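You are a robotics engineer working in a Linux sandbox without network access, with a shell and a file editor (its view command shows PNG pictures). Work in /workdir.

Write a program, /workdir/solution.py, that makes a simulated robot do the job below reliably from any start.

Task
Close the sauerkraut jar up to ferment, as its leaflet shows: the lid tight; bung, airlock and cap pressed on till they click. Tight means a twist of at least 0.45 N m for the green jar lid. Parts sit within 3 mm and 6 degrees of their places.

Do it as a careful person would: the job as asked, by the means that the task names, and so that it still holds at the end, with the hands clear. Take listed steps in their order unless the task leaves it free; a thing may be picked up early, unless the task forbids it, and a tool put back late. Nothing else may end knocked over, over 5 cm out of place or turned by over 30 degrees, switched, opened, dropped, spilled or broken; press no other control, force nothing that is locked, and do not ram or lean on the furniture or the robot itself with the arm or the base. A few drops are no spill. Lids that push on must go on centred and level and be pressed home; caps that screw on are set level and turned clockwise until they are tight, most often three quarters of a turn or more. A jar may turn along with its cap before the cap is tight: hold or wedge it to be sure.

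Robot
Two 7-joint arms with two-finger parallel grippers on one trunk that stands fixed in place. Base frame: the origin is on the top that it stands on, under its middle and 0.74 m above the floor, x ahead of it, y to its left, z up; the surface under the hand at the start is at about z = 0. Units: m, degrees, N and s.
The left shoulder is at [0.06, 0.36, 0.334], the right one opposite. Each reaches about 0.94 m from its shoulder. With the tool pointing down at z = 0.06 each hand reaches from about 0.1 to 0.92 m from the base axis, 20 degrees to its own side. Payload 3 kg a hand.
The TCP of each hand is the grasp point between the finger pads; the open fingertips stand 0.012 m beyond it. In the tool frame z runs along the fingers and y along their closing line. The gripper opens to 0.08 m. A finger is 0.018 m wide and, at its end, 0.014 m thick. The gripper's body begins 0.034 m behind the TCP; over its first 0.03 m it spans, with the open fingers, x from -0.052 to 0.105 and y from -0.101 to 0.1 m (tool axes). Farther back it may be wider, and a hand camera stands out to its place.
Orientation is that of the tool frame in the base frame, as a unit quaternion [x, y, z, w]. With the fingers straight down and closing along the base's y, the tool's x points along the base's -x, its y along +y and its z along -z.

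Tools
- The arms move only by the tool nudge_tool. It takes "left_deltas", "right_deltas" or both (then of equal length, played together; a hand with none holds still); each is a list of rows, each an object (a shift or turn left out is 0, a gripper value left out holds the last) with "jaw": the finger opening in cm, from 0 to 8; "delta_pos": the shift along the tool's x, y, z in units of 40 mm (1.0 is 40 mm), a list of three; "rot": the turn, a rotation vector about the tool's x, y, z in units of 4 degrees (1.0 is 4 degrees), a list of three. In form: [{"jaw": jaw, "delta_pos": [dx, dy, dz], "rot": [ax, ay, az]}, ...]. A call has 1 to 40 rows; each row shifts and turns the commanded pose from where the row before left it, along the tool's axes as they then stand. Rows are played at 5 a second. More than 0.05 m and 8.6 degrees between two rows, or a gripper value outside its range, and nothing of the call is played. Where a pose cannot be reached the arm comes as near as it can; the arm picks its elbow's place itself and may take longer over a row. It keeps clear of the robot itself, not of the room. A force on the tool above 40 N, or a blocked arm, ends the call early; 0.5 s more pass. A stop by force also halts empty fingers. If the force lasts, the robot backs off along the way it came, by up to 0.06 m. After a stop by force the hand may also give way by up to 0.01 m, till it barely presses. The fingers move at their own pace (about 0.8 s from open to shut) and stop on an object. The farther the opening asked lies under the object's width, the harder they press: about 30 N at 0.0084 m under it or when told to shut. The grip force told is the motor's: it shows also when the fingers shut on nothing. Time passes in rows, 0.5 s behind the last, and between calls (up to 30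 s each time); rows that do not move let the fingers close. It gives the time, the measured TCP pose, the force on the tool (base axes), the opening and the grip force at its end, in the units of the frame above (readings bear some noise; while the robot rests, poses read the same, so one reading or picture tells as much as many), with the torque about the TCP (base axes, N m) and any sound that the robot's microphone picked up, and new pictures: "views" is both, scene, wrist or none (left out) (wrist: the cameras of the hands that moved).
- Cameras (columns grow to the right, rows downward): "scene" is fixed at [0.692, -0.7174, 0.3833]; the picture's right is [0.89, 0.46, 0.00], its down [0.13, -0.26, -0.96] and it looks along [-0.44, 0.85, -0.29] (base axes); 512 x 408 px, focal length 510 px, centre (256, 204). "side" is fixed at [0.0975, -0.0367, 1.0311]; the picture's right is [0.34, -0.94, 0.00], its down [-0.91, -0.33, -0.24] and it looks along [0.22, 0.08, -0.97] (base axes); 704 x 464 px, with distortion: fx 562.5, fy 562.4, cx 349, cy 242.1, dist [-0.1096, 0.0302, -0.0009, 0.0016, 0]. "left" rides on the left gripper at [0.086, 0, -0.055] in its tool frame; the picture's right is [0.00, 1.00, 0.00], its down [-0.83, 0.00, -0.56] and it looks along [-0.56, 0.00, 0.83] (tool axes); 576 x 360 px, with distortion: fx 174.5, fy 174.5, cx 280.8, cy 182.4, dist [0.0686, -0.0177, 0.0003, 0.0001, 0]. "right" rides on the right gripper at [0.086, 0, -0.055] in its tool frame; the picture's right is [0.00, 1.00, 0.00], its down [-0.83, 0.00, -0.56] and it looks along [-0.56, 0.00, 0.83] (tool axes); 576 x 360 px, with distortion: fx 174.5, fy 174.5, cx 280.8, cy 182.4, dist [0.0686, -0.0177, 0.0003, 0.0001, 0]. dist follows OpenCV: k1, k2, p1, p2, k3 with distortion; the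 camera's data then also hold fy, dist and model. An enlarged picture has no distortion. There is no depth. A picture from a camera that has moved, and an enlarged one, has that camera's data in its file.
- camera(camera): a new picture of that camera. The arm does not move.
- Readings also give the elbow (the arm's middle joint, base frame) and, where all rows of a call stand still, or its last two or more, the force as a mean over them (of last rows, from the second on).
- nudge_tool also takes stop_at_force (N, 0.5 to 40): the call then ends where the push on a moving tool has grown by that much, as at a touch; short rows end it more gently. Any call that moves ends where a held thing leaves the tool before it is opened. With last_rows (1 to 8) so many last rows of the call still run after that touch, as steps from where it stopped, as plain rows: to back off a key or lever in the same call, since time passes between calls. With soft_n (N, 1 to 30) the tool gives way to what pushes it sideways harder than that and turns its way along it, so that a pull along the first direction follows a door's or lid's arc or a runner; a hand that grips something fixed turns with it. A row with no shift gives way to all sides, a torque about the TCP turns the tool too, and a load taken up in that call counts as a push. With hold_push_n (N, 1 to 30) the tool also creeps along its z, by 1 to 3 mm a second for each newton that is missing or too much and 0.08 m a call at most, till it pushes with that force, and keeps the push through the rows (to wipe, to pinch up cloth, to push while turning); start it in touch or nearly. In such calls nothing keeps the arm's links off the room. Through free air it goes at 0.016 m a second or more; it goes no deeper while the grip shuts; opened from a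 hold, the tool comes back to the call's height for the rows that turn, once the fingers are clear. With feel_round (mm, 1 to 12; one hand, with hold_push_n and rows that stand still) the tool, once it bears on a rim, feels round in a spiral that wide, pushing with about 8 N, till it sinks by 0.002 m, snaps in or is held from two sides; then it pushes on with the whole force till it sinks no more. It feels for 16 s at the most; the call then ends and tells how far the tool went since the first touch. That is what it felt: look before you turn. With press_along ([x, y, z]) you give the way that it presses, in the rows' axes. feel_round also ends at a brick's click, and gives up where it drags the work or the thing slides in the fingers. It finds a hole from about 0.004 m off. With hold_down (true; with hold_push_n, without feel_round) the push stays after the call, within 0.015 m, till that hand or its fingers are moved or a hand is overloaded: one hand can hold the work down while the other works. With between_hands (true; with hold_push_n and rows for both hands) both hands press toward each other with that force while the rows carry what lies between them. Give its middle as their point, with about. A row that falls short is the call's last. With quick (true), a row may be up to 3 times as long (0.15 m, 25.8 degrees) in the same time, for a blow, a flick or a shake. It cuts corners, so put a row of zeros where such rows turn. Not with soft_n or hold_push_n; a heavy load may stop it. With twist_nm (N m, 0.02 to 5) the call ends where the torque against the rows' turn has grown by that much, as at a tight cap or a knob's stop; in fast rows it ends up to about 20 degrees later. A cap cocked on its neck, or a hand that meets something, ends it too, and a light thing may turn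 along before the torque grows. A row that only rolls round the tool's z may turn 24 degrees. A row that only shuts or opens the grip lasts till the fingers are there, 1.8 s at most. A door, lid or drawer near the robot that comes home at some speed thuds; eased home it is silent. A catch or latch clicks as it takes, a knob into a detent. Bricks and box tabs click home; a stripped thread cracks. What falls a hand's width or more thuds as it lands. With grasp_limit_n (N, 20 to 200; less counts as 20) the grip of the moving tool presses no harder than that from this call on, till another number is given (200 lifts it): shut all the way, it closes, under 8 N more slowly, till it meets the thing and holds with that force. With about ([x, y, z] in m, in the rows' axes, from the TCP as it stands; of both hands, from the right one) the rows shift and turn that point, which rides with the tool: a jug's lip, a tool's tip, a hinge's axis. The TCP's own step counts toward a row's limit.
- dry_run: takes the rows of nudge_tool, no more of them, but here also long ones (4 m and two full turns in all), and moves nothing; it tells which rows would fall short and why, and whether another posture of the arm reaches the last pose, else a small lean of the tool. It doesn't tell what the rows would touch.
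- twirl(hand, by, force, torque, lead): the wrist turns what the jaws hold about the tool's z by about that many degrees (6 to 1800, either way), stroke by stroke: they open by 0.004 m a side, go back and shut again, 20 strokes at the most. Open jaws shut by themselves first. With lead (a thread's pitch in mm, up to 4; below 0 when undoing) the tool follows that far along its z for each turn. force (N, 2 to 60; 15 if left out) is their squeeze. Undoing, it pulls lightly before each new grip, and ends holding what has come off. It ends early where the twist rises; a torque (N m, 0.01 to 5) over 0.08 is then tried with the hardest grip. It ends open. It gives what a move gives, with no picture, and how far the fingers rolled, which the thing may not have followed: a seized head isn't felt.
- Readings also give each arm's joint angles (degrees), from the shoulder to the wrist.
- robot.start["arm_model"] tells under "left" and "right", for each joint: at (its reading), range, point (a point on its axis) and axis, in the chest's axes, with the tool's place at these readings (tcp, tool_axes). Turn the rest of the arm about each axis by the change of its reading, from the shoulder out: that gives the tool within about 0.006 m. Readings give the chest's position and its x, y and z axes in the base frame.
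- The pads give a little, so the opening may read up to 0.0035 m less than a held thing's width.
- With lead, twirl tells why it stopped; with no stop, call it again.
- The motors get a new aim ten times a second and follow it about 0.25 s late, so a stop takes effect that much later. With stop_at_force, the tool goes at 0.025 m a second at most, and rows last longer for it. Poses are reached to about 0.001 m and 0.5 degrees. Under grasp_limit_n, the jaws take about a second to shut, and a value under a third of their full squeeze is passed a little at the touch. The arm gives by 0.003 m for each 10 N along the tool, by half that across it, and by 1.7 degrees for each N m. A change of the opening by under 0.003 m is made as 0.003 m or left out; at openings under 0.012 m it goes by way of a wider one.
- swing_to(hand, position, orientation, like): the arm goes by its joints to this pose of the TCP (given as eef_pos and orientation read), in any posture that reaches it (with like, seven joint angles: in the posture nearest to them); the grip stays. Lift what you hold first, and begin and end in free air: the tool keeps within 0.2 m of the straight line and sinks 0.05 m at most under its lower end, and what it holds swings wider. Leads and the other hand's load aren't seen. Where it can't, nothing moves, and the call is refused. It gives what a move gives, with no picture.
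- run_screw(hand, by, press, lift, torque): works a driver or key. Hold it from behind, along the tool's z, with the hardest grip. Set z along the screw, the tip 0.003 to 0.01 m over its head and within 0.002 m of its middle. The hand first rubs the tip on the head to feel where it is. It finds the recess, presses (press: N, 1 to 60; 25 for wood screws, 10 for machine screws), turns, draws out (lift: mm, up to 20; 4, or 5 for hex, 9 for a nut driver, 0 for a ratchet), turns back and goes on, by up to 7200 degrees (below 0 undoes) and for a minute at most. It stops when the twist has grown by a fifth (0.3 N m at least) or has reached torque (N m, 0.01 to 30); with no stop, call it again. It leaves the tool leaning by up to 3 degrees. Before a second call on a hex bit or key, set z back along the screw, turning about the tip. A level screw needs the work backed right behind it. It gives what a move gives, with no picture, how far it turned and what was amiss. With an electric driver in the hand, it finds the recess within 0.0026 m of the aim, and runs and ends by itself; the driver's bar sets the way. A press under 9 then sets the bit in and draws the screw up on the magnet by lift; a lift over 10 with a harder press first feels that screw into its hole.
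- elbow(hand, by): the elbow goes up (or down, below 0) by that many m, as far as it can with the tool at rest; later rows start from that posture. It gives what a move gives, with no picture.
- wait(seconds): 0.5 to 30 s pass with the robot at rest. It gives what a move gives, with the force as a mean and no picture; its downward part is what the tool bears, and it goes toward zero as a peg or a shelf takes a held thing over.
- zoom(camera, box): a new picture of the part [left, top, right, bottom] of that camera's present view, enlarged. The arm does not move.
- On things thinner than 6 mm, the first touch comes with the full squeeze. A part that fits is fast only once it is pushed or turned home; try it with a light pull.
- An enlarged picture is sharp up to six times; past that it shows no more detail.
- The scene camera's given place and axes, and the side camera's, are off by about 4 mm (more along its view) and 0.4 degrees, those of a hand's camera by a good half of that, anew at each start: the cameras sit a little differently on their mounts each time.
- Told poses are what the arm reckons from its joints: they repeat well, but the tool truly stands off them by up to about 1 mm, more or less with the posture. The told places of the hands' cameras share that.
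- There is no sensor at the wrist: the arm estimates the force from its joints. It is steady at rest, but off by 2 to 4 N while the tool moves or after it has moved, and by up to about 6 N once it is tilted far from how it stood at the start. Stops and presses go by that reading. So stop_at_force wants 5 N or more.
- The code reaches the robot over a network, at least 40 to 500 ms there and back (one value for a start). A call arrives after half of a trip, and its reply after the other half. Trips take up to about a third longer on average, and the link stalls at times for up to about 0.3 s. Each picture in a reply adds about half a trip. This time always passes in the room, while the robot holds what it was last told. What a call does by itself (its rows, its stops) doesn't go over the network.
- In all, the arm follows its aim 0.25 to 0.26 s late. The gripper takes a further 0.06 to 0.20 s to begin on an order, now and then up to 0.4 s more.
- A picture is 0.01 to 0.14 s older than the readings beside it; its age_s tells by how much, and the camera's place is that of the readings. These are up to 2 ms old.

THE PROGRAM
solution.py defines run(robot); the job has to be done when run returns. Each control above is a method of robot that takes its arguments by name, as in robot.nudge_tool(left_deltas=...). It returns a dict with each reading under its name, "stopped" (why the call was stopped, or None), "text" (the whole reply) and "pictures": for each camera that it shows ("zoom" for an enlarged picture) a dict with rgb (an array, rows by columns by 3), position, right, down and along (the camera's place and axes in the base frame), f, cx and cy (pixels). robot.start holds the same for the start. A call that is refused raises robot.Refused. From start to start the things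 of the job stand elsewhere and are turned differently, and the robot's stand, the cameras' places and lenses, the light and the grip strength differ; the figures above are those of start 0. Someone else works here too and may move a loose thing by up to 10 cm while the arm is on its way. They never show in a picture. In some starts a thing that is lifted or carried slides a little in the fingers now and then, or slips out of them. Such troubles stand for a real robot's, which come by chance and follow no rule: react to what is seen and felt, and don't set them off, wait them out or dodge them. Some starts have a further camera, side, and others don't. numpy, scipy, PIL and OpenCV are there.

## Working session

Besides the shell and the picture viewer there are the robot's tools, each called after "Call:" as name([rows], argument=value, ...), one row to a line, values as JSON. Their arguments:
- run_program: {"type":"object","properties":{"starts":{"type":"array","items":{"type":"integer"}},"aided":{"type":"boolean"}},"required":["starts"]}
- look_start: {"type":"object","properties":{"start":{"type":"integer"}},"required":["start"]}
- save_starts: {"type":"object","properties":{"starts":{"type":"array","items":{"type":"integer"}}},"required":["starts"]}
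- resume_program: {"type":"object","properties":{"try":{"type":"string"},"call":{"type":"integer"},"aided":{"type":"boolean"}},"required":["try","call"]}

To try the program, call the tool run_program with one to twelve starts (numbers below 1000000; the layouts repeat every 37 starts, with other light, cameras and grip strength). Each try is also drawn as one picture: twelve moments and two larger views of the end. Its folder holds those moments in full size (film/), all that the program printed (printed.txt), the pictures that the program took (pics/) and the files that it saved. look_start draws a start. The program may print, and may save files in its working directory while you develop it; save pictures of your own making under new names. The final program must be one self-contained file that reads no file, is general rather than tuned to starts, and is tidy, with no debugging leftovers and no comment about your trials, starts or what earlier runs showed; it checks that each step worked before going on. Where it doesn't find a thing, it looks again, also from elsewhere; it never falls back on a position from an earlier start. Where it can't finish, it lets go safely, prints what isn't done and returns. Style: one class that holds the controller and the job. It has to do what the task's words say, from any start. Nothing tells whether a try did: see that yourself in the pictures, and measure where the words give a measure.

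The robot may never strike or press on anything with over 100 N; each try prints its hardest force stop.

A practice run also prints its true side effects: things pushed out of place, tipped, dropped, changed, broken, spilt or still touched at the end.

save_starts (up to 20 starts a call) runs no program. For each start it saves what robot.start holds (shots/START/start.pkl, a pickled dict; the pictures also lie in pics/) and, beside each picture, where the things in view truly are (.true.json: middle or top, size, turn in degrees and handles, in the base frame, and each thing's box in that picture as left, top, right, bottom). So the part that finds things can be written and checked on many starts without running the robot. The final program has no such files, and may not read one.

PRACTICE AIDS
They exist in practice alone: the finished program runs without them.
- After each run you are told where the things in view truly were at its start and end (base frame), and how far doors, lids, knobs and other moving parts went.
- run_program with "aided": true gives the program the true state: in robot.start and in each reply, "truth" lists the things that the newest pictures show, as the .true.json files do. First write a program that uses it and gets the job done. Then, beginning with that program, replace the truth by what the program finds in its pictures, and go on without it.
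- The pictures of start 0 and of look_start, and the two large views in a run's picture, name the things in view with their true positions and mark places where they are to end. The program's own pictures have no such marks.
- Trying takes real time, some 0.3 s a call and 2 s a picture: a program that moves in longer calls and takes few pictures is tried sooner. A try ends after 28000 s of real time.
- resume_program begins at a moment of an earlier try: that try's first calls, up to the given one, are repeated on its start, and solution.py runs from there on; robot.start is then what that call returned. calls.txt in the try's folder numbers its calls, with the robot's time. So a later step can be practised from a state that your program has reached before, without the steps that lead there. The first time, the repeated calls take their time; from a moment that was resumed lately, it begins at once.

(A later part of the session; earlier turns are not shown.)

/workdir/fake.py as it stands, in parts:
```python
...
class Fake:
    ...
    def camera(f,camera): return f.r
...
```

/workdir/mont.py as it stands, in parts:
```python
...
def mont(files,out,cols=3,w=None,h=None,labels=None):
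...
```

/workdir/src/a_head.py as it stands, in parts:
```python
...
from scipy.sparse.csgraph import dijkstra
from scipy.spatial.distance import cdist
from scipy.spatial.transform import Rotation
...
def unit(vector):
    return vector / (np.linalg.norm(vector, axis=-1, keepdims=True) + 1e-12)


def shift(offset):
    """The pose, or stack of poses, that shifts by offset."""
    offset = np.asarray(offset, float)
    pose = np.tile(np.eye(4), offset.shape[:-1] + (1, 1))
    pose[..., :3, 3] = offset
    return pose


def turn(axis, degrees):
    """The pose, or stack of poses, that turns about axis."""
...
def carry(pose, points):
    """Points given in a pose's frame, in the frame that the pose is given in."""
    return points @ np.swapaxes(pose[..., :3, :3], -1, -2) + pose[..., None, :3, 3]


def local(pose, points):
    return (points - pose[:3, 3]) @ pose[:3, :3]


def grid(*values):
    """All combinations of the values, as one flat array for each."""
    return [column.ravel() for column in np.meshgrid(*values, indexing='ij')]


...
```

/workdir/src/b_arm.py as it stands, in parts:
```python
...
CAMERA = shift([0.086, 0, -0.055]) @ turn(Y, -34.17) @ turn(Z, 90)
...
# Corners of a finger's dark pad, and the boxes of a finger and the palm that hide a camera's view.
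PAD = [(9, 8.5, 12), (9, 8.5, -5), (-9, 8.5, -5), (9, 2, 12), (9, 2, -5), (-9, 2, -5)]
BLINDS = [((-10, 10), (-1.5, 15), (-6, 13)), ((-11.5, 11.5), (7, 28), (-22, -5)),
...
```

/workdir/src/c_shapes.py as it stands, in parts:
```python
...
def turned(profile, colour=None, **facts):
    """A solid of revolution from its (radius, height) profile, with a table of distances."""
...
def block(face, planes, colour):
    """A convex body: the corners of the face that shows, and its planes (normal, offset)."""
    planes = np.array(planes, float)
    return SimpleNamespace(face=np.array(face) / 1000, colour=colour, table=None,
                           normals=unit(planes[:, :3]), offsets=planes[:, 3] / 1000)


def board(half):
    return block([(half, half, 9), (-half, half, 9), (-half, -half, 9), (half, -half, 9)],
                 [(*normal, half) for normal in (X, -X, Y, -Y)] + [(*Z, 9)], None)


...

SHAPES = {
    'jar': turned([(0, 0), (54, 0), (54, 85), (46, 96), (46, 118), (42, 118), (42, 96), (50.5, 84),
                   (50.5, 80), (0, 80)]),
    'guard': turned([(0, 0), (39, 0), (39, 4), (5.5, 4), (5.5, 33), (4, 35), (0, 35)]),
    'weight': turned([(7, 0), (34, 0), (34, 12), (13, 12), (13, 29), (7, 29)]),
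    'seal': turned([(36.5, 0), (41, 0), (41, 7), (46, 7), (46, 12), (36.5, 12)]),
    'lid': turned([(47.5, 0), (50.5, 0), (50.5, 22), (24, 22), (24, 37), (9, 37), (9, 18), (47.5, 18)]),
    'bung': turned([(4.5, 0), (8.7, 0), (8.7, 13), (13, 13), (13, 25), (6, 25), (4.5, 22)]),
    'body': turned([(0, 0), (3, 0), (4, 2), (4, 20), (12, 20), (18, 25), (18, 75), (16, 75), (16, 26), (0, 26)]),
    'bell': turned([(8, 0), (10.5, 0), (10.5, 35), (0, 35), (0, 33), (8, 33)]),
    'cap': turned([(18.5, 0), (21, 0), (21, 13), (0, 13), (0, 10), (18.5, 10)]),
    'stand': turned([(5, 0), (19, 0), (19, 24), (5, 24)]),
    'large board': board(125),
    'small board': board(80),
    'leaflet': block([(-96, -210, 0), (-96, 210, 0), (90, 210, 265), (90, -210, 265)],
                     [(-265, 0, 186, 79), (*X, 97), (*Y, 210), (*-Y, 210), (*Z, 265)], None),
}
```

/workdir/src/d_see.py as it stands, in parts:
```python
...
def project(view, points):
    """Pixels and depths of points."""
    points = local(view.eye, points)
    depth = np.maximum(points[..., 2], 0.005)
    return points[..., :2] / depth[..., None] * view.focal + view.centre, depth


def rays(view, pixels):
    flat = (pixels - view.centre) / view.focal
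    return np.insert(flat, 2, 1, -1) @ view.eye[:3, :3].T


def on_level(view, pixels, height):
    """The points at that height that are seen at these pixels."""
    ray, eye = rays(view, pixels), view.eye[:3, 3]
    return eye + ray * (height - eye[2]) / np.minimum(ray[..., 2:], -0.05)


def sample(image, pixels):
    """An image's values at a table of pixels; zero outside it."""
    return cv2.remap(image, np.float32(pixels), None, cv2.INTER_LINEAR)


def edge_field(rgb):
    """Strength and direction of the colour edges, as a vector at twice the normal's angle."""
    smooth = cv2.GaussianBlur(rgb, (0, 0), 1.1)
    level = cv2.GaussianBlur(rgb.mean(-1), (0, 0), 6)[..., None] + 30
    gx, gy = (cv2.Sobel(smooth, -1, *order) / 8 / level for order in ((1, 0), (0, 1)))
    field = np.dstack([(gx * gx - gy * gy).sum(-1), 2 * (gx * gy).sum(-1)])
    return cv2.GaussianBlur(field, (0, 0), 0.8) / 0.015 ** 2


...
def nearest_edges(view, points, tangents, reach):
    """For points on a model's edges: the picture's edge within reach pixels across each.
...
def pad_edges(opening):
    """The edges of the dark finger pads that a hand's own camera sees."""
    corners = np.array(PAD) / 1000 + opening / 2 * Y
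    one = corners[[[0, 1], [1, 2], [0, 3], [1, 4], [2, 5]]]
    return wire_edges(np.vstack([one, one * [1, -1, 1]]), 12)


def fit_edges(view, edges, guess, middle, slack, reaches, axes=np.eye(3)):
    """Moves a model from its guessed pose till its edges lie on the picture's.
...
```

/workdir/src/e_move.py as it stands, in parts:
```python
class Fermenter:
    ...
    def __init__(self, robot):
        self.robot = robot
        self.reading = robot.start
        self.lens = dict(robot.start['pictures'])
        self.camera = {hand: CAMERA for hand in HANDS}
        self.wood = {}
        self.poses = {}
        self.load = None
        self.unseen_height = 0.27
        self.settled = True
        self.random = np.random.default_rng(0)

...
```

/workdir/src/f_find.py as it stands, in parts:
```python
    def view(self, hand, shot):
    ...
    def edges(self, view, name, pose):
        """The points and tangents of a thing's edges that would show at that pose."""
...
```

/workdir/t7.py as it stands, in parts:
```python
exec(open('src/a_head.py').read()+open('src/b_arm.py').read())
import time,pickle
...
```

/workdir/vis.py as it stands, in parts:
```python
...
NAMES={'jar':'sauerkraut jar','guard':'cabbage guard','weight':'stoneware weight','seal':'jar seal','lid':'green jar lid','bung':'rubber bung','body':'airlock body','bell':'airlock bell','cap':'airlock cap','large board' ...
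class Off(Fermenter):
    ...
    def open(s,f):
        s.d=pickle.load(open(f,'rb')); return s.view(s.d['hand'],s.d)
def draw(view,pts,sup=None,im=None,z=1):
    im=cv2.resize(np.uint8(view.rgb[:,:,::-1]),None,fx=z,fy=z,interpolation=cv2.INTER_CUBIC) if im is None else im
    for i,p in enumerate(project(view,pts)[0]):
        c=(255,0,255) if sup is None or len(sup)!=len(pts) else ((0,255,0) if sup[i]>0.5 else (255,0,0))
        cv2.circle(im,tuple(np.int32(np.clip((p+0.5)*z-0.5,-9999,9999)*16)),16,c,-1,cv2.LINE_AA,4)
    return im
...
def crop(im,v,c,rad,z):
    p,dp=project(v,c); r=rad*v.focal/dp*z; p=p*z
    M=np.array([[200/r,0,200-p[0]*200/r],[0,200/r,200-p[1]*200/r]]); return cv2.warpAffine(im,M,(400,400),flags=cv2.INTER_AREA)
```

View /workdir/m.png

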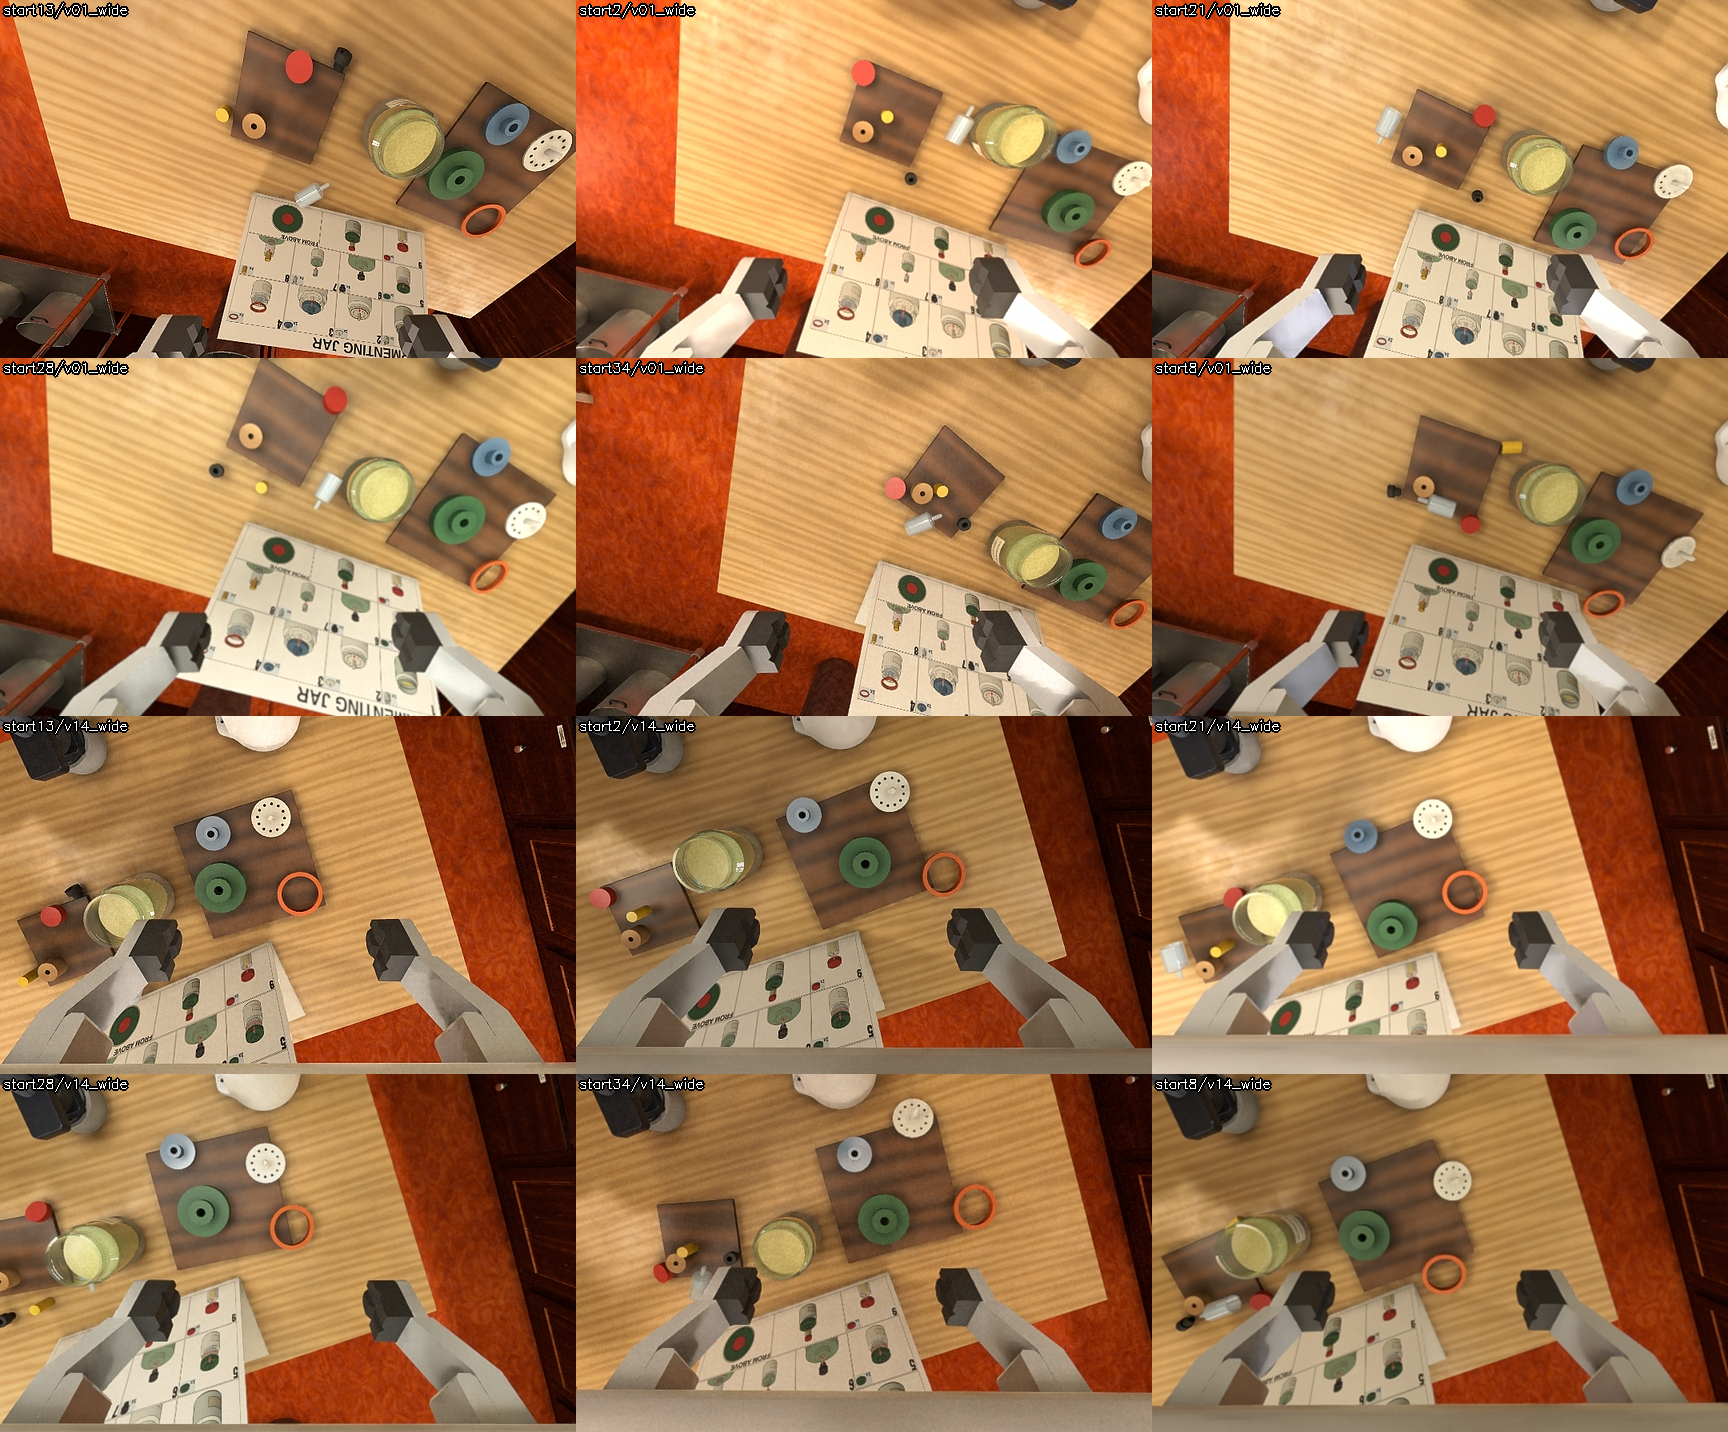

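```bash
cd /workdir; cat > t10.py <<'E'
from vis import *
mounts,poses=pickle.load(open('ba.pkl','rb'))
print(list(mounts.items())[0], list(poses)[:3])
ims=[]
for (run,hand),M in list(mounts.items())[:4]:
    f=glob.glob(run+'/v%s_fingers.pkl'%('00' if hand=='right' else '13'))[0]
    o=Off(); o.camera[hand]=M; v=o.open(f); T=o.d['tool']; P,D=pad_edges(o.d['opening'])
    v.rgb=255*(v.rgb/255)**0.6
    im=draw(v,carry(T,P),z=3); 
    ims+= [crop(im,v,carry(T,np.array([[0,s*0.044,0.004]]))[0],0.018,3) for s in(-1,1)]
mont(ims,'m.png',4,400,400)
E
python t10.py; cat mont.py; python - <<'E'
import json,glob,collections
S=collections.defaultdict(set)
for f in glob.glob('/workdir/shots/*/pics/*.true.json'):
    for t in json.load(open(f))['things']:
        if t['tilt']==0 or 1: S[t['name']].add(tuple(t['size']))
for k,v in S.items(): print(k,len(v),list(v)[:4])
E
```

```text
(('runs/014_start13', 'right'), array([[-0.  , -0.83, -0.56,  0.08],
       [ 1.  , -0.  ,  0.  , -0.  ],
       [-0.  , -0.56,  0.83, -0.05],
       [ 0.  ,  0.  ,  0.  ,  1.  ]])) [('runs/014_start13', 'jar'), ('runs/014_start13', 'bung'), ('runs/014_start13', 'body')]
import sys,cv2,numpy as np,os
def mont(files,out,cols=3,w=None,h=None,labels=None):
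    ims=[]
    for i,f in enumerate(files):
        im=cv2.imread(f) if isinstance(f,str) else f
        if im is None: im=np.zeros((100,100,3),np.uint8)
        if w is None: h,w=im.shape[:2]
        s=min(w/im.shape[1],h/im.shape[0])
        im=cv2.resize(im,None,fx=s,fy=s,interpolation=cv2.INTER_AREA if s<1 else cv2.INTER_CUBIC)
        c=np.zeros((h,w,3),np.uint8); c[:min(h,im.shape[0]),:min(w,im.shape[1])]=im[:h,:w]
        lab=labels[i] if labels else (f[-30:] if isinstance(f,str) else '')
        cv2.putText(c,str(lab),(3,14),0,0.45,(0,0,0),3);cv2.putText(c,str(lab),(3,14),0,0.45,(255,255,255),1)
        ims.append(c)
    while len(ims)%cols: ims.append(np.zeros_like(ims[0]))
    cv2.imwrite(out,np.vstack([np.hstack(ims[i:i+cols]) for i in range(0,len(ims),cols)]))
if __name__=='__main__':
    out=sys.argv[1]; cols=int(sys.argv[2]); w=int(sys.argv[3]); h=int(sys.argv[4])
    mont(sys.argv[5:],out,cols,w,h)
sauerkraut jar 1 [(0.108, 0.108, 0.118)]
cabbage guard 1 [(0.078, 0.078, 0.035)]
stoneware weight 1 [(0.068, 0.068, 0.029)]
jar seal 1 [(0.092, 0.092, 0.012)]
airlock bell 1 [(0.021, 0.021, 0.035)]
green jar lid 1 [(0.101, 0.101, 0.037)]
rubber bung 1 [(0.026, 0.026, 0.025)]
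airlock body 1 [(0.036, 0.036, 0.075)]
airlock cap 1 [(0.042, 0.042, 0.013)]
fermenting jar leaflet 1 [(0.42, 0.193, 0.265)]
jar parts board 1 [(0.25, 0.25, 0.009)]
airlock board 1 [(0.16, 0.16, 0.033)]
```

View /workdir/m.png

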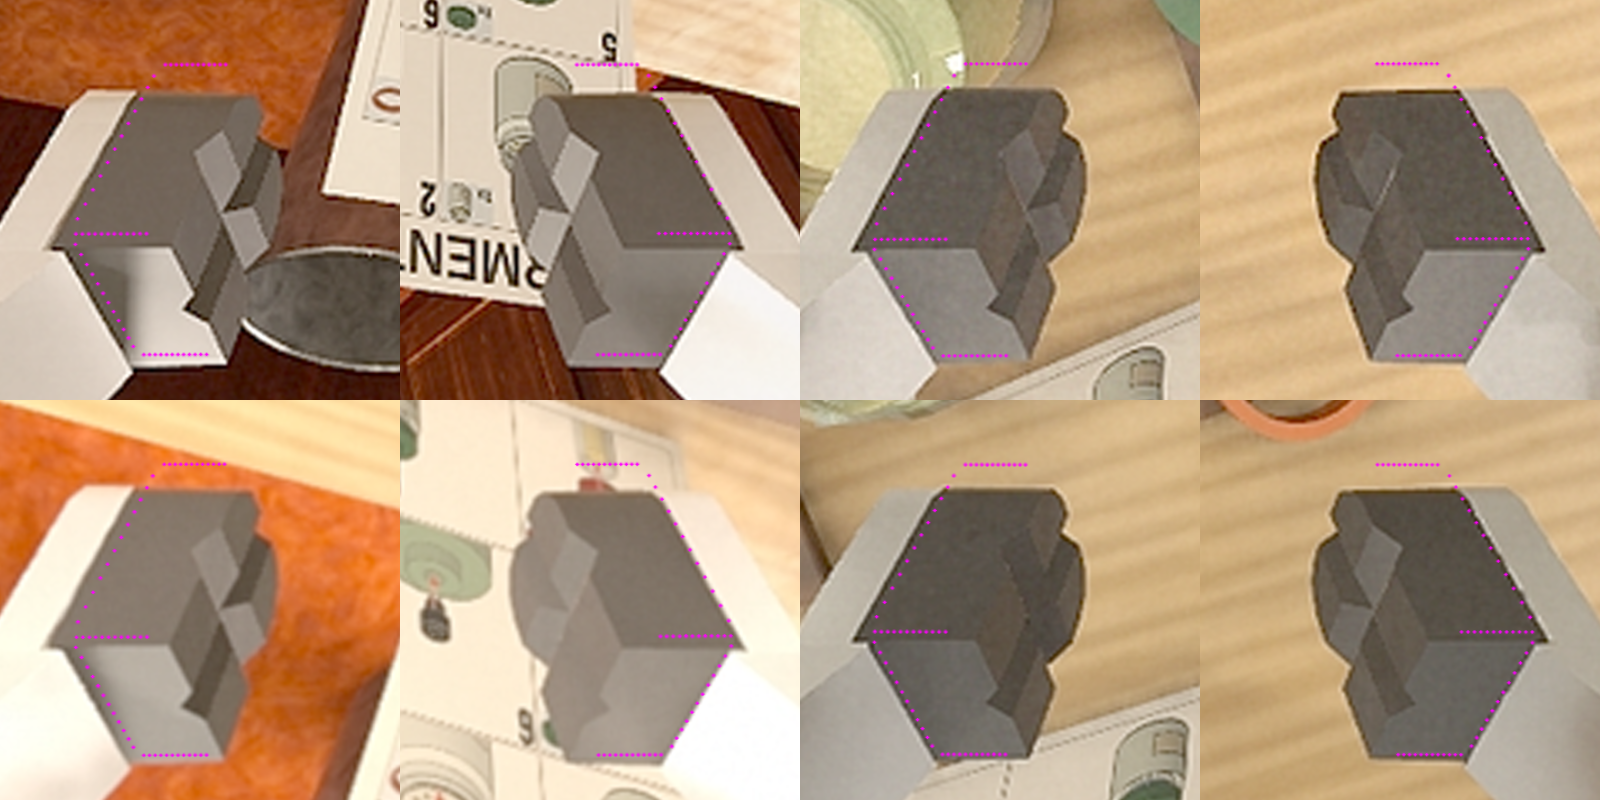

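```bash
cd /workdir; cat > t10.py <<'E'
import vis
from vis import *
from scipy.optimize import least_squares
mounts,poses=pickle.load(open('ba.pkl','rb'))
V=[]
for (run,hand),M in mounts.items():
    f=glob.glob(run+'/v%s_fingers.pkl'%('00' if hand=='right' else '13'))[0]
    o=Off(); o.camera[hand]=M; v=o.open(f); V.append((v,o.d['tool'],o.d['opening'],M,f,hand))
def setpad(p):
    ya,za,yb,zb,yc,zc=p
    vis.PAD[:]=[(9,ya,za),(9,yb,zb),(-9,yc,zc),(9,2,za),(9,2,zb),(-9,2,zc)]
p=np.array([8.5,8.5,9.3,-6,9.3,-6])
for reach in(8,4,3,3):
    def res(q,fixed=None):
        setpad(q); out=[]
        for i,(v,T,op,M,f,h) in enumerate(V):
            P,D=pad_edges(op); P=carry(T,P); D=D@T[:3,:3].T
            if fixed is None:
                w,m,off,cl=nearest_edges(v,P,D,reach); out.append((P,w,m,cl))
            else:
                P0,w,m,cl=fixed[i]; out.append((((P-P0)*w).sum(1)-m)*cl*1000)
        return out if fixed is None else np.concatenate(out)
    F=res(p); p=least_squares(res,p,args=(F,),loss='cauchy',f_scale=0.5).x; print(p)
setpad(np.round(p,1)); print(vis.PAD)
for v,T,op,M,f,h in V:
    o=Off(); v=o.open(f); P,D=pad_edges(op)
    q,sup=fit_edges(v,lambda p:(carry(p,P),D@p[:3,:3].T),T,np.zeros(3),[.005]*3+[.01]*3,(24,12,6,3))
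    est=shift(-local(T,q[:3,3]))@CAMERA
    # error of a point at the TCP and 6 cm beyond
    E=est@np.linalg.inv(M)
    print(f[9:-12],op,(carry(E,np.array([[0,0,0.],[0,0,.06]]))-[[0,0,0],[0,0,.06]]).ravel()*1000,sup.mean().round(2))
E
python t10.py
```

```text
[ 9.37  9.15  8.72 -5.71  8.21 -5.57]
[ 9.37  9.15  8.76 -5.69  8.18 -5.53]
[ 9.38  9.15  8.75 -5.7   8.17 -5.53]
[ 9.38  9.15  8.75 -5.7   8.17 -5.53]
[(9, np.float64(9.4), np.float64(9.1)), (9, np.float64(8.8), np.float64(-5.7)), (-9, np.float64(8.2), np.float64(-5.5)), (9, 2, np.float64(9.1)), (9, 2, np.float64(-5.7)), (-9, 2, np.float64(-5.5))]
start13/v00 0.08 [0.2  0.51 0.4  0.37 0.34 0.4 ] 0.9
start13/v13 0.08 [-0.03  0.24  0.1  -0.    0.04  0.1 ] 0.93
start2/v00 0.0801 [-0.02  0.73  0.17  0.22  0.45  0.17] 0.88
start2/v13 0.0801 [ 0.1   0.18 -0.07  0.13  0.25 -0.07] 0.93
start21/v00 0.0801 [ 0.12  0.06 -0.1   0.13  0.07 -0.1 ] 0.89
start21/v13 0.0801 [ 0.09  0.38 -0.04  0.12  0.27 -0.04] 0.95
start28/v00 0.0799 [-0.35  0.19 -0.63 -0.57  0.05 -0.63] 0.91
start28/v13 0.0799 [-0.31  0.4   0.33 -0.26  0.24  0.33] 0.94
start34/v00 0.0799 [ 0.05 -0.89 -0.09  0.09 -0.97 -0.09] 0.88
start34/v13 0.0799 [-0.07  0.46  0.08  0.16  0.65  0.08] 0.86
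start8/v00 0.08 [-0.26  0.4  -0.14 -0.02  0.58 -0.14] 0.83
start8/v13 0.08 [ 0.03 -0.05 -0.14  0.15 -0.19 -0.14] 0.87
```

```bash
cd /workdir; python - <<'E'
import re
s=open('src/b_arm.py').read()
s=s.replace("PAD = [(9, 8.5, 12), (9, 8.5, -5), (-9, 8.5, -5), (9, 2, 12), (9, 2, -5), (-9, 2, -5)]","PAD = [(9, 9.4, 9.1), (9, 8.8, -5.7), (-9, 8.2, -5.5), (9, 2, 9.1), (9, 2, -5.7), (-9, 2, -5.5)]")
open('src/b_arm.py','w').write(s)
s=open('src/c_shapes.py').read()
i=s.index("SHAPES = {")
s=s[:i]+'''SHAPES = {
    'jar': turned([(0, 0), (54, 0), (54, 89.4), (46, 98.6), (46, 118), (42, 118), (42, 98.6),
                   (49.6, 89.4), (49.6, 79.5), (0, 79.5)]),
    'guard': turned([(0, 0), (39, 0), (39, 4), (6, 4), (6, 31), (3.5, 35), (0, 35)]),
    'weight': turned([(6.9, 0), (34, 0), (34, 11), (13, 11), (13, 28.5), (6.9, 28.5)]),
    'seal': turned([(37.4, 0), (41.6, 0), (41.6, 7), (45.9, 7), (45.9, 12), (37.4, 12)]),
    'lid': turned([(47.5, 0), (50.4, 0), (50.4, 21.9), (23.6, 21.9), (23.6, 37), (8.8, 37), (8.8, 18),
                   (47.5, 18)]),
    'bung': turned([(4.9, 0), (7.2, 0), (8.6, 2.7), (8.6, 13), (12.9, 13), (12.9, 25), (6, 25), (4.9, 23)]),
    'body': turned([(0, 0), (3, 0), (4.3, 2), (4.3, 20), (11, 20), (17.9, 24.8), (17.9, 75), (16, 75),
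                    (16, 26), (0, 26)]),
    'bell': turned([(8.5, 0), (10.5, 0), (10.5, 35), (0, 35), (0, 33), (8.5, 33)]),
    'cap': turned([(18.5, 0), (21, 0), (21, 13), (0, 13), (0, 10), (18.5, 10)]),
    'stand': turned([(5, 0), (19, 0), (19, 24), (5, 24)]),
    'large board': board(125),
    'small board': board(80),
    'leaflet': block([(-96, -210, 0), (-96, 210, 0), (90, 210, 265), (90, -210, 265)],
                     [(-265, 0, 186, 79), (*X, 97), (*Y, 210), (*-Y, 210), (*Z, 265)], None),
}

'''
open('src/c_shapes.py','w').write(s)
E
cat > t11.py <<'E'
from vis import *
mounts,poses=pickle.load(open('ba.pkl','rb'))
def sil(v,name,pose):
    sh=SHAPES[name]; m=np.zeros(v.rgb.shape[:2],np.uint8)
    if sh.table is None:
        cv2.fillPoly(m,[np.int32(project(v,carry(pose,sh.face))[0])],1); return m
    prof=sh.profile if name!='jar' else np.array([(0,.08),(.04,.08)])
    R=project(v,carry(pose,carry(turn(Z,np.arange(0,360,10)),np.insert(prof,1,0,1)).reshape(-1,3)))[0].reshape(36,-1,2)
    for a in range(36):
        for k in range(len(prof)):
            cv2.fillConvexPoly(m,np.int32([R[a,k],R[a,k-1],R[a-1,k-1],R[a-1,k]]),1)
    return m
def feat(rgb,wood):
    L=np.log(rgb+10)-np.log(wood+10); return np.stack([L.mean(-1),L[...,0]-L[...,1],L[...,2]-L[...,1]],-1)
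import collections
S=collections.defaultdict(list)
for (run,hand),M in mounts.items():
    o=Off(); o.camera[hand]=M
    v=o.open(glob.glob(run+'/v%s_mid.pkl'%('02' if hand=='right' else '15'))[0])
    wood=np.median(v.rgb[v.free>0],0); print(run,hand,wood)
    tr=o.d['truth']
    for f in sorted(glob.glob(run+'/v*_[fnw][aei][rad]*.pkl')):
        d=pickle.load(open(f,'rb'))
        if d['hand']!=hand: continue
        v=o.open(f)
        if d['tag']=='wide':
            for n in('large board','small board','leaflet'):
                t=tr[NAMES[n]]; p=shift([*t['centre'][:2],0])@turn(Z,t['yaw']+90)
                if n=='leaflet' and p[0,0]<0: p=p@turn(Z,180)
                m=(sil(v,n,p)>0)&(v.free>0)
                if m.sum()>100: S[n].append(np.median(feat(v.rgb[m],wood),0))
            continue
        n=d['tag'].split('_')[1]
        m=(cv2.erode(sil(v,n,poses[run,n]),np.ones((3,3)))>0)&(v.free>0)
        if m.sum()>20: S[n].append(np.median(feat(v.rgb[m],wood),0))
for n,a in S.items():
    a=np.array(a); print(n,len(a),a.mean(0),a.std(0),a.min(0),a.max(0))
E
python t11.py
```

```text
runs/014_start13 right [184. 135.  79.]
runs/014_start13 left [163. 121.  72.]
runs/014_start2 right [227. 166.  95.]Traceback (most recent call last):
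  File "/workdir/t11.py", line 28, in <module>
    t=tr[NAMES[n]]; p=shift([*t['centre'][:2],0])@turn(Z,t['yaw']+90)
      ~~^^^^^^^^^^
KeyError: 'jar parts board'
```

```bash
cd /workdir; sed -i "s/                t=tr\[NAMES\[n\]\]; p=shift/                if NAMES[n] not in tr: continue\n                t=tr[NAMES[n]]; p=shift/" t11.py; python t11.py
```

```text
runs/014_start13 right [184. 135.  79.]
runs/014_start13 left [163. 121.  72.]
runs/014_start2 right [227. 166.  95.]
runs/014_start2 left [147. 110.  65.]
runs/014_start21 right [211. 161.  97.]
runs/014_start21 left [209. 158.  97.]
runs/014_start28 right [230. 184. 115.]
runs/014_start28 left [202. 154.  93.]
runs/014_start34 right [215. 161.  97.]
runs/014_start34 left [149. 107.  61.]
runs/014_start8 right [187. 144.  84.]
runs/014_start8 left [157. 118.  69.]
large board 10 [-0.43  0.04  0.14] [0.11 0.03 0.04] [-0.64 -0.04  0.08] [-0.32  0.08  0.23]
small board 12 [-0.42  0.03  0.17] [0.1  0.03 0.03] [-0.52 -0.04  0.12] [-0.15  0.06  0.24]
leaflet 12 [ 0.32 -0.17  0.31] [0.07 0.01 0.01] [ 0.18 -0.2   0.29] [ 0.43 -0.15  0.34]
jar 24 [ 0.14 -0.17 -0.01] [0.14 0.02 0.05] [-0.12 -0.26 -0.08] [ 0.39 -0.14  0.11]
bung 12 [-0.95 -0.15  0.32] [0.12 0.01 0.01] [-1.14 -0.16  0.3 ] [-0.66 -0.13  0.34]
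body 12 [ 0.24 -0.24  0.4 ] [0.06 0.01 0.01] [ 0.12 -0.26  0.38] [ 0.32 -0.22  0.41]
bell 12 [-0.05 -0.05 -0.59] [0.15 0.06 0.17] [-0.29 -0.16 -0.83] [ 0.12  0.02 -0.38]
cap 12 [-0.43  0.71  0.23] [0.21 0.15 0.05] [-0.72  0.31  0.14] [0.05 0.85 0.31]
guard 12 [ 0.56 -0.21  0.33] [0.07 0.02 0.02] [ 0.46 -0.27  0.3 ] [ 0.67 -0.19  0.37]
weight 12 [ 0.04 -0.36  0.5 ] [0.22 0.06 0.04] [-0.32 -0.42  0.43] [ 0.36 -0.27  0.55]
seal 12 [-0.1   0.43 -0.19] [0.09 0.03 0.03] [-0.25  0.36 -0.24] [ 0.03  0.47 -0.15]
lid 12 [-0.27 -0.52  0.08] [0.11 0.03 0.04] [-0.44 -0.57  0.02] [-0.09 -0.47  0.17]
```

```bash
cd /workdir; cat > src/c_shapes.py <<'E'
# The things. A colour is told against the table's wood, as logarithms of the brightness and of
# red and blue over green.
CELL, RIM = 0.00025, 0.012
WOOD, DARK_WOOD, PAPER = (0, 0, 0), (-0.43, 0.04, 0.15), (0.32, -0.17, 0.31)
TOP_OF_CABBAGE, BOARD = 0.0795, 0.009


def ring(radii, height, count=16):
    """Points on level circles, the circles along the last but one axis."""
    radii, height = np.broadcast_arrays(np.atleast_1d(radii), height)
    return carry(turn(Z, np.arange(count) * 360 / count), np.c_[radii, 0 * radii, height])


def turned(colour, profile):
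    """A solid of revolution from its (radius, height) profile."""
    profile = np.array(profile) / 1000
    (bore, _), (radius, height) = profile.min(0), profile.max(0)
    mask = np.zeros((int((height + 2 * RIM) / CELL), int((radius + RIM) / CELL)), np.uint8)
    cv2.fillPoly(mask, [np.int32((profile + [0, RIM]) / CELL * 16)], 1, shift=4)
    outside, inside = (cv2.distanceTransform(part, cv2.DIST_L2, 5) for part in (1 - mask, mask))
    hull = ConvexHull(np.vstack([profile, profile * [-1, 1]]) - [0, height / 2])
    rests = [(np.degrees(np.arctan2(abs(across), -along)), -offset)
             for (across, along, offset), ends in zip(hull.equations, hull.points[hull.simplices])
             if across > -1e-6 and np.linalg.norm(ends[0] - ends[1]) > 0.009]
    reach = np.hypot(radius, height / 2)
    return SimpleNamespace(
        colour=colour, profile=profile, radius=radius, height=height, reach=reach,
        middle=Z * height / 2, table=(outside - inside) * CELL, rests=sorted(rests), yaws=[0],
        within=ring(bore + (radius - bore) * np.array([0.35, 0.7]), height / 2).reshape(-1, 3),
        around=ring(reach + np.array([0.004, 0.01]), height / 2).reshape(-1, 3))


def block(colour, face, planes, yaws):
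    """A convex body: the corners of the face that shows, and its planes (normal, offset)."""
    face, planes = np.array(face) / 1000, np.array(planes, float)
    middle = face.mean(0)
    outline = np.linspace(face, np.roll(face, 1, 0), 6, endpoint=False).reshape(-1, 3) - middle
    return SimpleNamespace(
        colour=colour, face=face, reach=np.linalg.norm(face[0] - middle), middle=middle, table=None,
        normals=unit(planes[:, :3]), offsets=planes[:, 3] / 1000, yaws=yaws,
        within=middle + 0.86 * outline, around=middle + 1.14 * outline)


def board(half):
    return block(DARK_WOOD, [(half, half, 9), (-half, half, 9), (-half, -half, 9), (half, -half, 9)],
                 [(*normal, half) for normal in (X, -X, Y, -Y)] + [(*Z, 9)], np.arange(0, 90, 6))


def distance(shape, points):
    """How far points, given in a shape's frame, lie outside it."""
    if shape.table is None:
        return (points @ shape.normals.T - shape.offsets).max(-1)
    rows, columns = (points[..., 2] + RIM) / CELL, np.hypot(points[..., 0], points[..., 1]) / CELL
    row = np.clip(rows, 0, shape.table.shape[0] - 1)
    column = np.minimum(columns, shape.table.shape[1] - 1)
    near = shape.table[(row + 0.5).astype(int), (column + 0.5).astype(int)]
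    return near + np.hypot(rows - row, columns - column) * CELL


SHAPES = {
    'leaflet': block(PAPER, [(-96, -210, 0), (-96, 210, 0), (90, 210, 265), (90, -210, 265)],
                     [(-265, 0, 186, 79), (*X, 97), (*Y, 210), (*-Y, 210), (*Z, 265)],
                     np.arange(-60, 61, 5)),
    'large board': board(125),
    'small board': board(80),
    'jar': turned((0.05, -0.18, -0.03), [
        (0, 0), (54, 0), (54, 89.4), (46, 98.6), (46, 118), (42, 118), (42, 98.6), (49.6, 89.4),
        (49.6, 79.5), (0, 79.5)]),
    'lid': turned((-0.3, -0.52, 0.08), [
        (47.5, 0), (50.4, 0), (50.4, 21.9), (23.6, 21.9), (23.6, 37), (8.8, 37), (8.8, 18), (47.5, 18)]),
    'seal': turned((-0.1, 0.43, -0.19), [
        (37.4, 0), (41.6, 0), (41.6, 7), (45.9, 7), (45.9, 12), (37.4, 12)]),
    'guard': turned((0.52, -0.21, 0.33), [(0, 0), (39, 0), (39, 4), (6, 4), (6, 31), (3.5, 35), (0, 35)]),
    'weight': turned((0, -0.37, 0.5), [(6.9, 0), (34, 0), (34, 11), (13, 11), (13, 28.5), (6.9, 28.5)]),
    'cap': turned((-0.43, 0.7, 0.23), [(18.5, 0), (21, 0), (21, 13), (0, 13), (0, 10), (18.5, 10)]),
    'bell': turned((-0.1, -0.05, -0.59), [(8.5, 0), (10.5, 0), (10.5, 35), (0, 35), (0, 33), (8.5, 33)]),
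    'bung': turned((-0.98, -0.15, 0.32), [
        (4.9, 0), (7.2, 0), (8.6, 2.7), (8.6, 13), (12.9, 13), (12.9, 25), (6, 25), (4.9, 23)]),
    'body': turned((0.22, -0.25, 0.4), [
        (0, 0), (3, 0), (4.3, 2), (4.3, 20), (11, 20), (17.9, 24.8), (17.9, 75), (16, 75), (16, 26),
        (0, 26)]),
    'stand': turned(WOOD, [(5, 0), (19, 0), (19, 24), (5, 24)]),
}


E
sed -i 's/^from scipy.spatial.distance import cdist/from scipy.spatial import ConvexHull\nfrom scipy.spatial.distance import cdist/' src/a_head.py
python - <<'E'
s=open('/workdir/src/d_see.py').read()
s=s.replace('''def edge_field(rgb):''','''def likeness(view, wood, colour):
    """For each pixel, from -1 to 1: whether it has this colour rather than a background's."""
    logs = np.log((cv2.GaussianBlur(view.rgb, (0, 0), 1) + 10) / (wood + 10))
    tones = np.dstack([logs.mean(-1), logs[..., 0] - logs[..., 1], logs[..., 2] - logs[..., 1]])

    def odds(typical):
        spread = 0.03 + 0.18 * np.abs(typical)
        spread = [0.3, *np.maximum(spread[1:], 0.7 * spread[1:].max())]
        return (1 + (((tones - typical) / spread) ** 2).sum(-1) / 6) ** -4

    rivals = sum(odds(rival) for rival in (WOOD, DARK_WOOD, PAPER) if rival != colour) + 0.04
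    return np.float32((2 / (1 + rivals / odds(colour)) - 1) * view.free)


def silhouette(view, shape, pose):
    """The pixels that a thing's colour covers."""
    if shape.table is None:
        patches = [project(view, carry(pose, shape.face))[0]]
    else:
        radii, heights = shape.profile.T
        mesh = project(view, carry(pose, ring(radii, np.minimum(heights, TOP_OF_CABBAGE), 20)))[0]
        patches = np.stack([np.roll(mesh, corner, (0, 1))
                            for corner in ((0, 0), (0, 1), (1, 1), (1, 0))], 2).reshape(-1, 4, 2)
    mask = np.zeros(view.free.shape, np.uint8)
    for patch in np.int32(np.clip(patches, -9999, 9999)):
        cv2.fillConvexPoly(mask, patch, 1)
    return np.float32(mask)


def match_colour(view, like, shape, pose, normal, reach):
    """Slides a thing over a plane, by up to reach, till it covers most of its colour."""
    middle = carry(pose, shape.middle[None])[0]
    pixel, depth = project(view, middle)
    pad = int(min(reach * view.focal / depth, 150) / 3) + 1
    like, mask = (cv2.resize(image, None, fx=1 / 3, fy=1 / 3, interpolation=cv2.INTER_AREA)
                  for image in (like, silhouette(view, shape, pose)))
    sums = cv2.matchTemplate(np.pad(like, pad), mask, cv2.TM_CCORR)
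    ray = rays(view, pixel + 3 * (np.array(cv2.minMaxLoc(sums)[3]) - pad))
    eye = view.eye[:3, 3]
    return sums.max(), shift(eye + ray * ((middle - eye) @ normal) / (ray @ normal) - middle) @ pose


def edge_field(rgb):''')
i=s.index('def on_level'); j=s.index('def sample')
s=s[:i]+s[j:]
open('/workdir/src/d_see.py','w').write(s)

s=open('/workdir/src/f_find.py').read()
s+='''
    # ----- Finding things -----

    def likely_places(self, view, name, middle, radius, level):
        """Upright poses around a point at which the picture shows a thing's colour and size."""
        shape = SHAPES[name]
        steps = np.arange(-radius, radius, min(shape.reach / 5, 0.014))
        x, y, yaw = grid(steps, steps, shape.yaws)
        inside = np.hypot(x, y) < radius
        poses = shift(np.c_[x + middle[0], y + middle[1], 0 * x + level][inside]) @ turn(Z, yaw[inside])
        like = likeness(view, self.wood[view.hand], shape.colour)
        means = []
        for points in (shape.within, shape.around):
            pixels = np.clip(project(view, carry(poses, points))[0], 0, np.array(like.shape[::-1]) - 1)
            means.append(like[pixels[..., 1].astype(int), pixels[..., 0].astype(int)].mean(1))
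        scores = means[0] - 0.7 * means[1]
        middles = carry(poses, shape.middle[None])[:, 0]
        for other, place in self.poses.items():
            if other != name and other not in self.stack:
                probes = middles - Z * BOARD / 2 if shape.table is None else middles
                scores[distance(SHAPES[other], local(place, probes)) < -0.002] = -1
        for _ in range(4):
            best = scores.argmax()
            if scores[best] < 0.35:
                break
            yield poses[best]
            scores[np.linalg.norm(middles - middles[best], axis=1) < shape.reach] = -1

    def resting_poses(self, name, middle, level):
        """The ways in which a thing can lie on that level."""
        shape = SHAPES[name]
        return [shift([*middle[:2], level + height]) @ turn(Z, heading) @ turn(Y, tilt)
                @ shift(-shape.middle) for tilt, height in shape.rests
                for heading in (range(0, 360, 15) if 1 < tilt < 179 else [0])]

    def recognise(self, view, name, guesses, slack, axes=np.eye(3)):
        """The pose that explains the picture best, from these guesses; None if none does."""
        shape = SHAPES[name]
        like = likeness(view, self.wood[view.hand], shape.colour)
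        normal = unit(view.eye[:3, 3] - guesses[0][:3, 3]) if name in self.carried() else Z
        matches = [match_colour(view, like, shape, guess, normal, 0.015) for guess in guesses]
        ranked = sorted(matches[1:], key=lambda match: -match[0])
        starts = [guesses[0], matches[0][1]] + [pose for _, pose in ranked[:7]]
        area = max(silhouette(view, shape, guesses[0]).sum(), 50)
        widest = int(np.clip(np.sqrt(area) / 8, 6, 20))
        fits = []
        for start in starts:
            pose, support = fit_edges(view, lambda pose: self.edges(view, name, pose), start,
                                      shape.middle, slack, (widest, widest // 2 + 1, 3), axes)
            mask = silhouette(view, shape, pose) * view.free
            cover = (like * mask).sum()
            fits.append((cover / area + (support - 0.4).sum() / 100, support.mean(),
                         cover / max(mask.sum(), 50), pose))
        score, support, fill, pose = max(fits, key=lambda fit: fit[0])
        self.fits = fits
        return pose if support > 0.45 and fill > -0.2 else None

    def carried(self):
        return [self.load.name] if self.load else []
'''
open('/workdir/src/f_find.py','w').write(s)
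s=open('/workdir/src/e_move.py').read()
s=s.replace("        self.load = None\n","        self.stack = []\n        self.load = None\n")
open('/workdir/src/e_move.py','w').write(s)
E
cat > t12.py <<'E'
from vis import *
print({n:np.round(s.rests,3).tolist() for n,s in SHAPES.items() if s.table is not None})
mounts,poses=pickle.load(open('ba.pkl','rb'))
ims=[];L=[]
for (run,hand),M in list(mounts.items())[:int(sys.argv[1])]:
    o=Off(); o.camera[hand]=M
    v=o.open(glob.glob(run+'/v%s_wide.pkl'%('01' if hand=='right' else '14'))[0])
    px=project(v,np.transpose(grid(np.arange(.14,.5,.01),np.arange(-.5,.6,.01),[0])))[0][None]
    o.wood[hand]=np.median(sample(v.rgb,px)[sample(v.free,px)>.99],0)
    mid=[0.36,-0.16] if hand=='right' else [0.36,0.28]
    out=[]
    for n in SHAPES:
        t=o.d['truth'].get(NAMES.get(n,''));t0=time.time()
        C=list(o.likely_places(v,n,mid,0.42 if n=='leaflet' else 0.3,0))
        near=t and np.hypot(*(np.array(t['centre'][:2])-mid))<(0.42 if n=='leaflet' else 0.3)
        out.append(n+(':' if near else '?')+','.join('%d'%(np.hypot(*(c[:2,3]-t['centre'][:2]))*1000) if t else str(c[:2,3]) for c in C))
        if n in sys.argv[2:]:
            ims.append(cv2.cvtColor(np.uint8(127+127*likeness(v,o.wood[hand],SHAPES[n].colour)),cv2.COLOR_GRAY2BGR)); L.append(run[9:]+n)
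        if C and SHAPES[n].table is None and near: o.poses[n]=C[0]
    print(run[9:],hand[0],' '.join(out))
if ims: mont(ims,'m.png',4,432,268,L)
E
time python t12.py 12; python t12.py 2 leaflet 'small board' jar guard weight body bung stand >/dev/null
```

```text
{'jar': [[0.0, 0.059], [90.0, 0.054], [105.627, 0.06], [180.0, 0.059]], 'lid': [[0.0, 0.018], [90.0, 0.05], [150.602, 0.028], [180.0, 0.018]], 'seal': [[0.0, 0.006], [180.0, 0.006]], 'guard': [[0.0, 0.018], [138.871, 0.015]], 'weight': [[0.0, 0.014], [90.0, 0.034], [140.194, 0.019], [180.0, 0.014]], 'cap': [[0.0, 0.006], [90.0, 0.021], [180.0, 0.006]], 'bell': [[0.0, 0.018], [90.0, 0.01], [180.0, 0.018]], 'bung': [[0.0, 0.012], [67.341, 0.012], [90.0, 0.013], [180.0, 0.012]], 'body': [[59.184, 0.022], [90.0, 0.018], [180.0, 0.038]], 'stand': [[0.0, 0.012], [90.0, 0.019], [180.0, 0.012]]}
start13 r leaflet:24 large board?456 small board:4 jar:28 lid?33 seal? guard?466 weight? cap:15 bell:2 bung:1,247 body:10 stand?[ 0.4  -0.23],[0.42 0.08],[0.26 0.08],[ 0.49 -0.04]
start13 l leaflet:20,680,719 large board:9 small board? jar:52,496 lid:1 seal: guard:7,156,121,177 weight:1 cap?664 bell?729,338,798,276 bung?255,354,338,300 body?375,570,521,342 stand?[0.48 0.2 ],[0.48 0.17],[0.49 0.03],[0.48 0.14]
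start2 r leaflet:23 large board?[ 0.34 -0.1 ] small board:4 jar:24,454 lid? seal? guard?406 weight? cap:10 bell:2 bung:4 body:18 stand?[ 0.34 -0.19],[ 0.27 -0.05],[ 0.3  -0.05],[0.33 0.14]
start2 l leaflet:32,644,707 large board:9 small board? jar:34,149,495 lid:3 seal:9 guard:8,180 weight:2 cap? bell?224,636,705,150 bung?127,521 body?248,511,116,563 stand?[0.47 0.25],[0.46 0.16],[0.46 0.05],[0.36 0.44]
start21 r leaflet:16 large board?382 small board:5 jar:24 lid? seal? guard?620 weight? cap:3 bell:2 bung:3 body:18 stand?[ 0.41 -0.23],[ 0.31 -0.08],[0.41 0.08],[0.51 0.09]
start21 l leaflet:20,693,748 large board:19 small board?384 jar:479,58 lid:3,283 seal: guard:6,163,188 weight:5 cap? bell?617,237,622,677 bung?330,492,145 body?685,634,668,611 stand?[0.51 0.1 ],[0.52 0.25],[0.5  0.02],[0.23 0.27]
start28 r leaflet:15,273 large board?[ 0.19 -0.25] small board:9,368 jar:28 lid?29 seal? guard?430 weight? cap:1 bell:2 bung:1 body:6 stand?[0.35 0.03],[0.22 0.05],[ 0.13 -0.2 ],[0.4  0.13]
start28 l leaflet:30,615,702 large board:4 small board? jar?149,34,550 lid:6,406 seal:2 guard:3,181,337,131 weight:7 cap?695 bell?289,687,756,222 bung?551,557,777,375 body?321,427,427,579 stand?[0.37 0.33],[0.28 0.04],[0.4  0.07],[0.3  0.34]
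start34 r leaflet:6 large board? small board:8 jar?32 lid? seal? guard?552 weight? cap:8 bell:1 bung:6 body:9 stand?[ 0.31 -0.07],[ 0.38 -0.01],[0.31 0.06],[ 0.36 -0.1 ]
start34 l leaflet:20,626,644 large board:9 small board?26,278 jar:16,334,159 lid:3,201 seal:8 guard:8,129,152 weight:2 cap?191 bell?560,520,137,70 bung:8,439,470 body?400,499,529,512 stand?[0.4  0.53],[0.18 0.41],[0.46 0.27],[0.46 0.32]
start8 r leaflet:21 large board?377 small board:9 jar:11 lid?24 seal? guard?544 weight? cap:0 bell:2,20,19 bung:2,390 body:8 stand?[ 0.34 -0.23],[ 0.25 -0.08],[0.34 0.07],[ 0.29 -0.08]
start8 l leaflet:54,637,712 large board:34,148 small board?472 jar?3,530,128 lid:3 seal:4 guard:209,7 weight:5 cap?560 bell?592,206,638,666 bung?722,330 body?398,408,641,253 stand?[0.46 0.28],[0.52 0.24],[0.44 0.08],[0.35 0.37]
real	0m13.680s
user	0m12.766s
sys	0m0.977s
```

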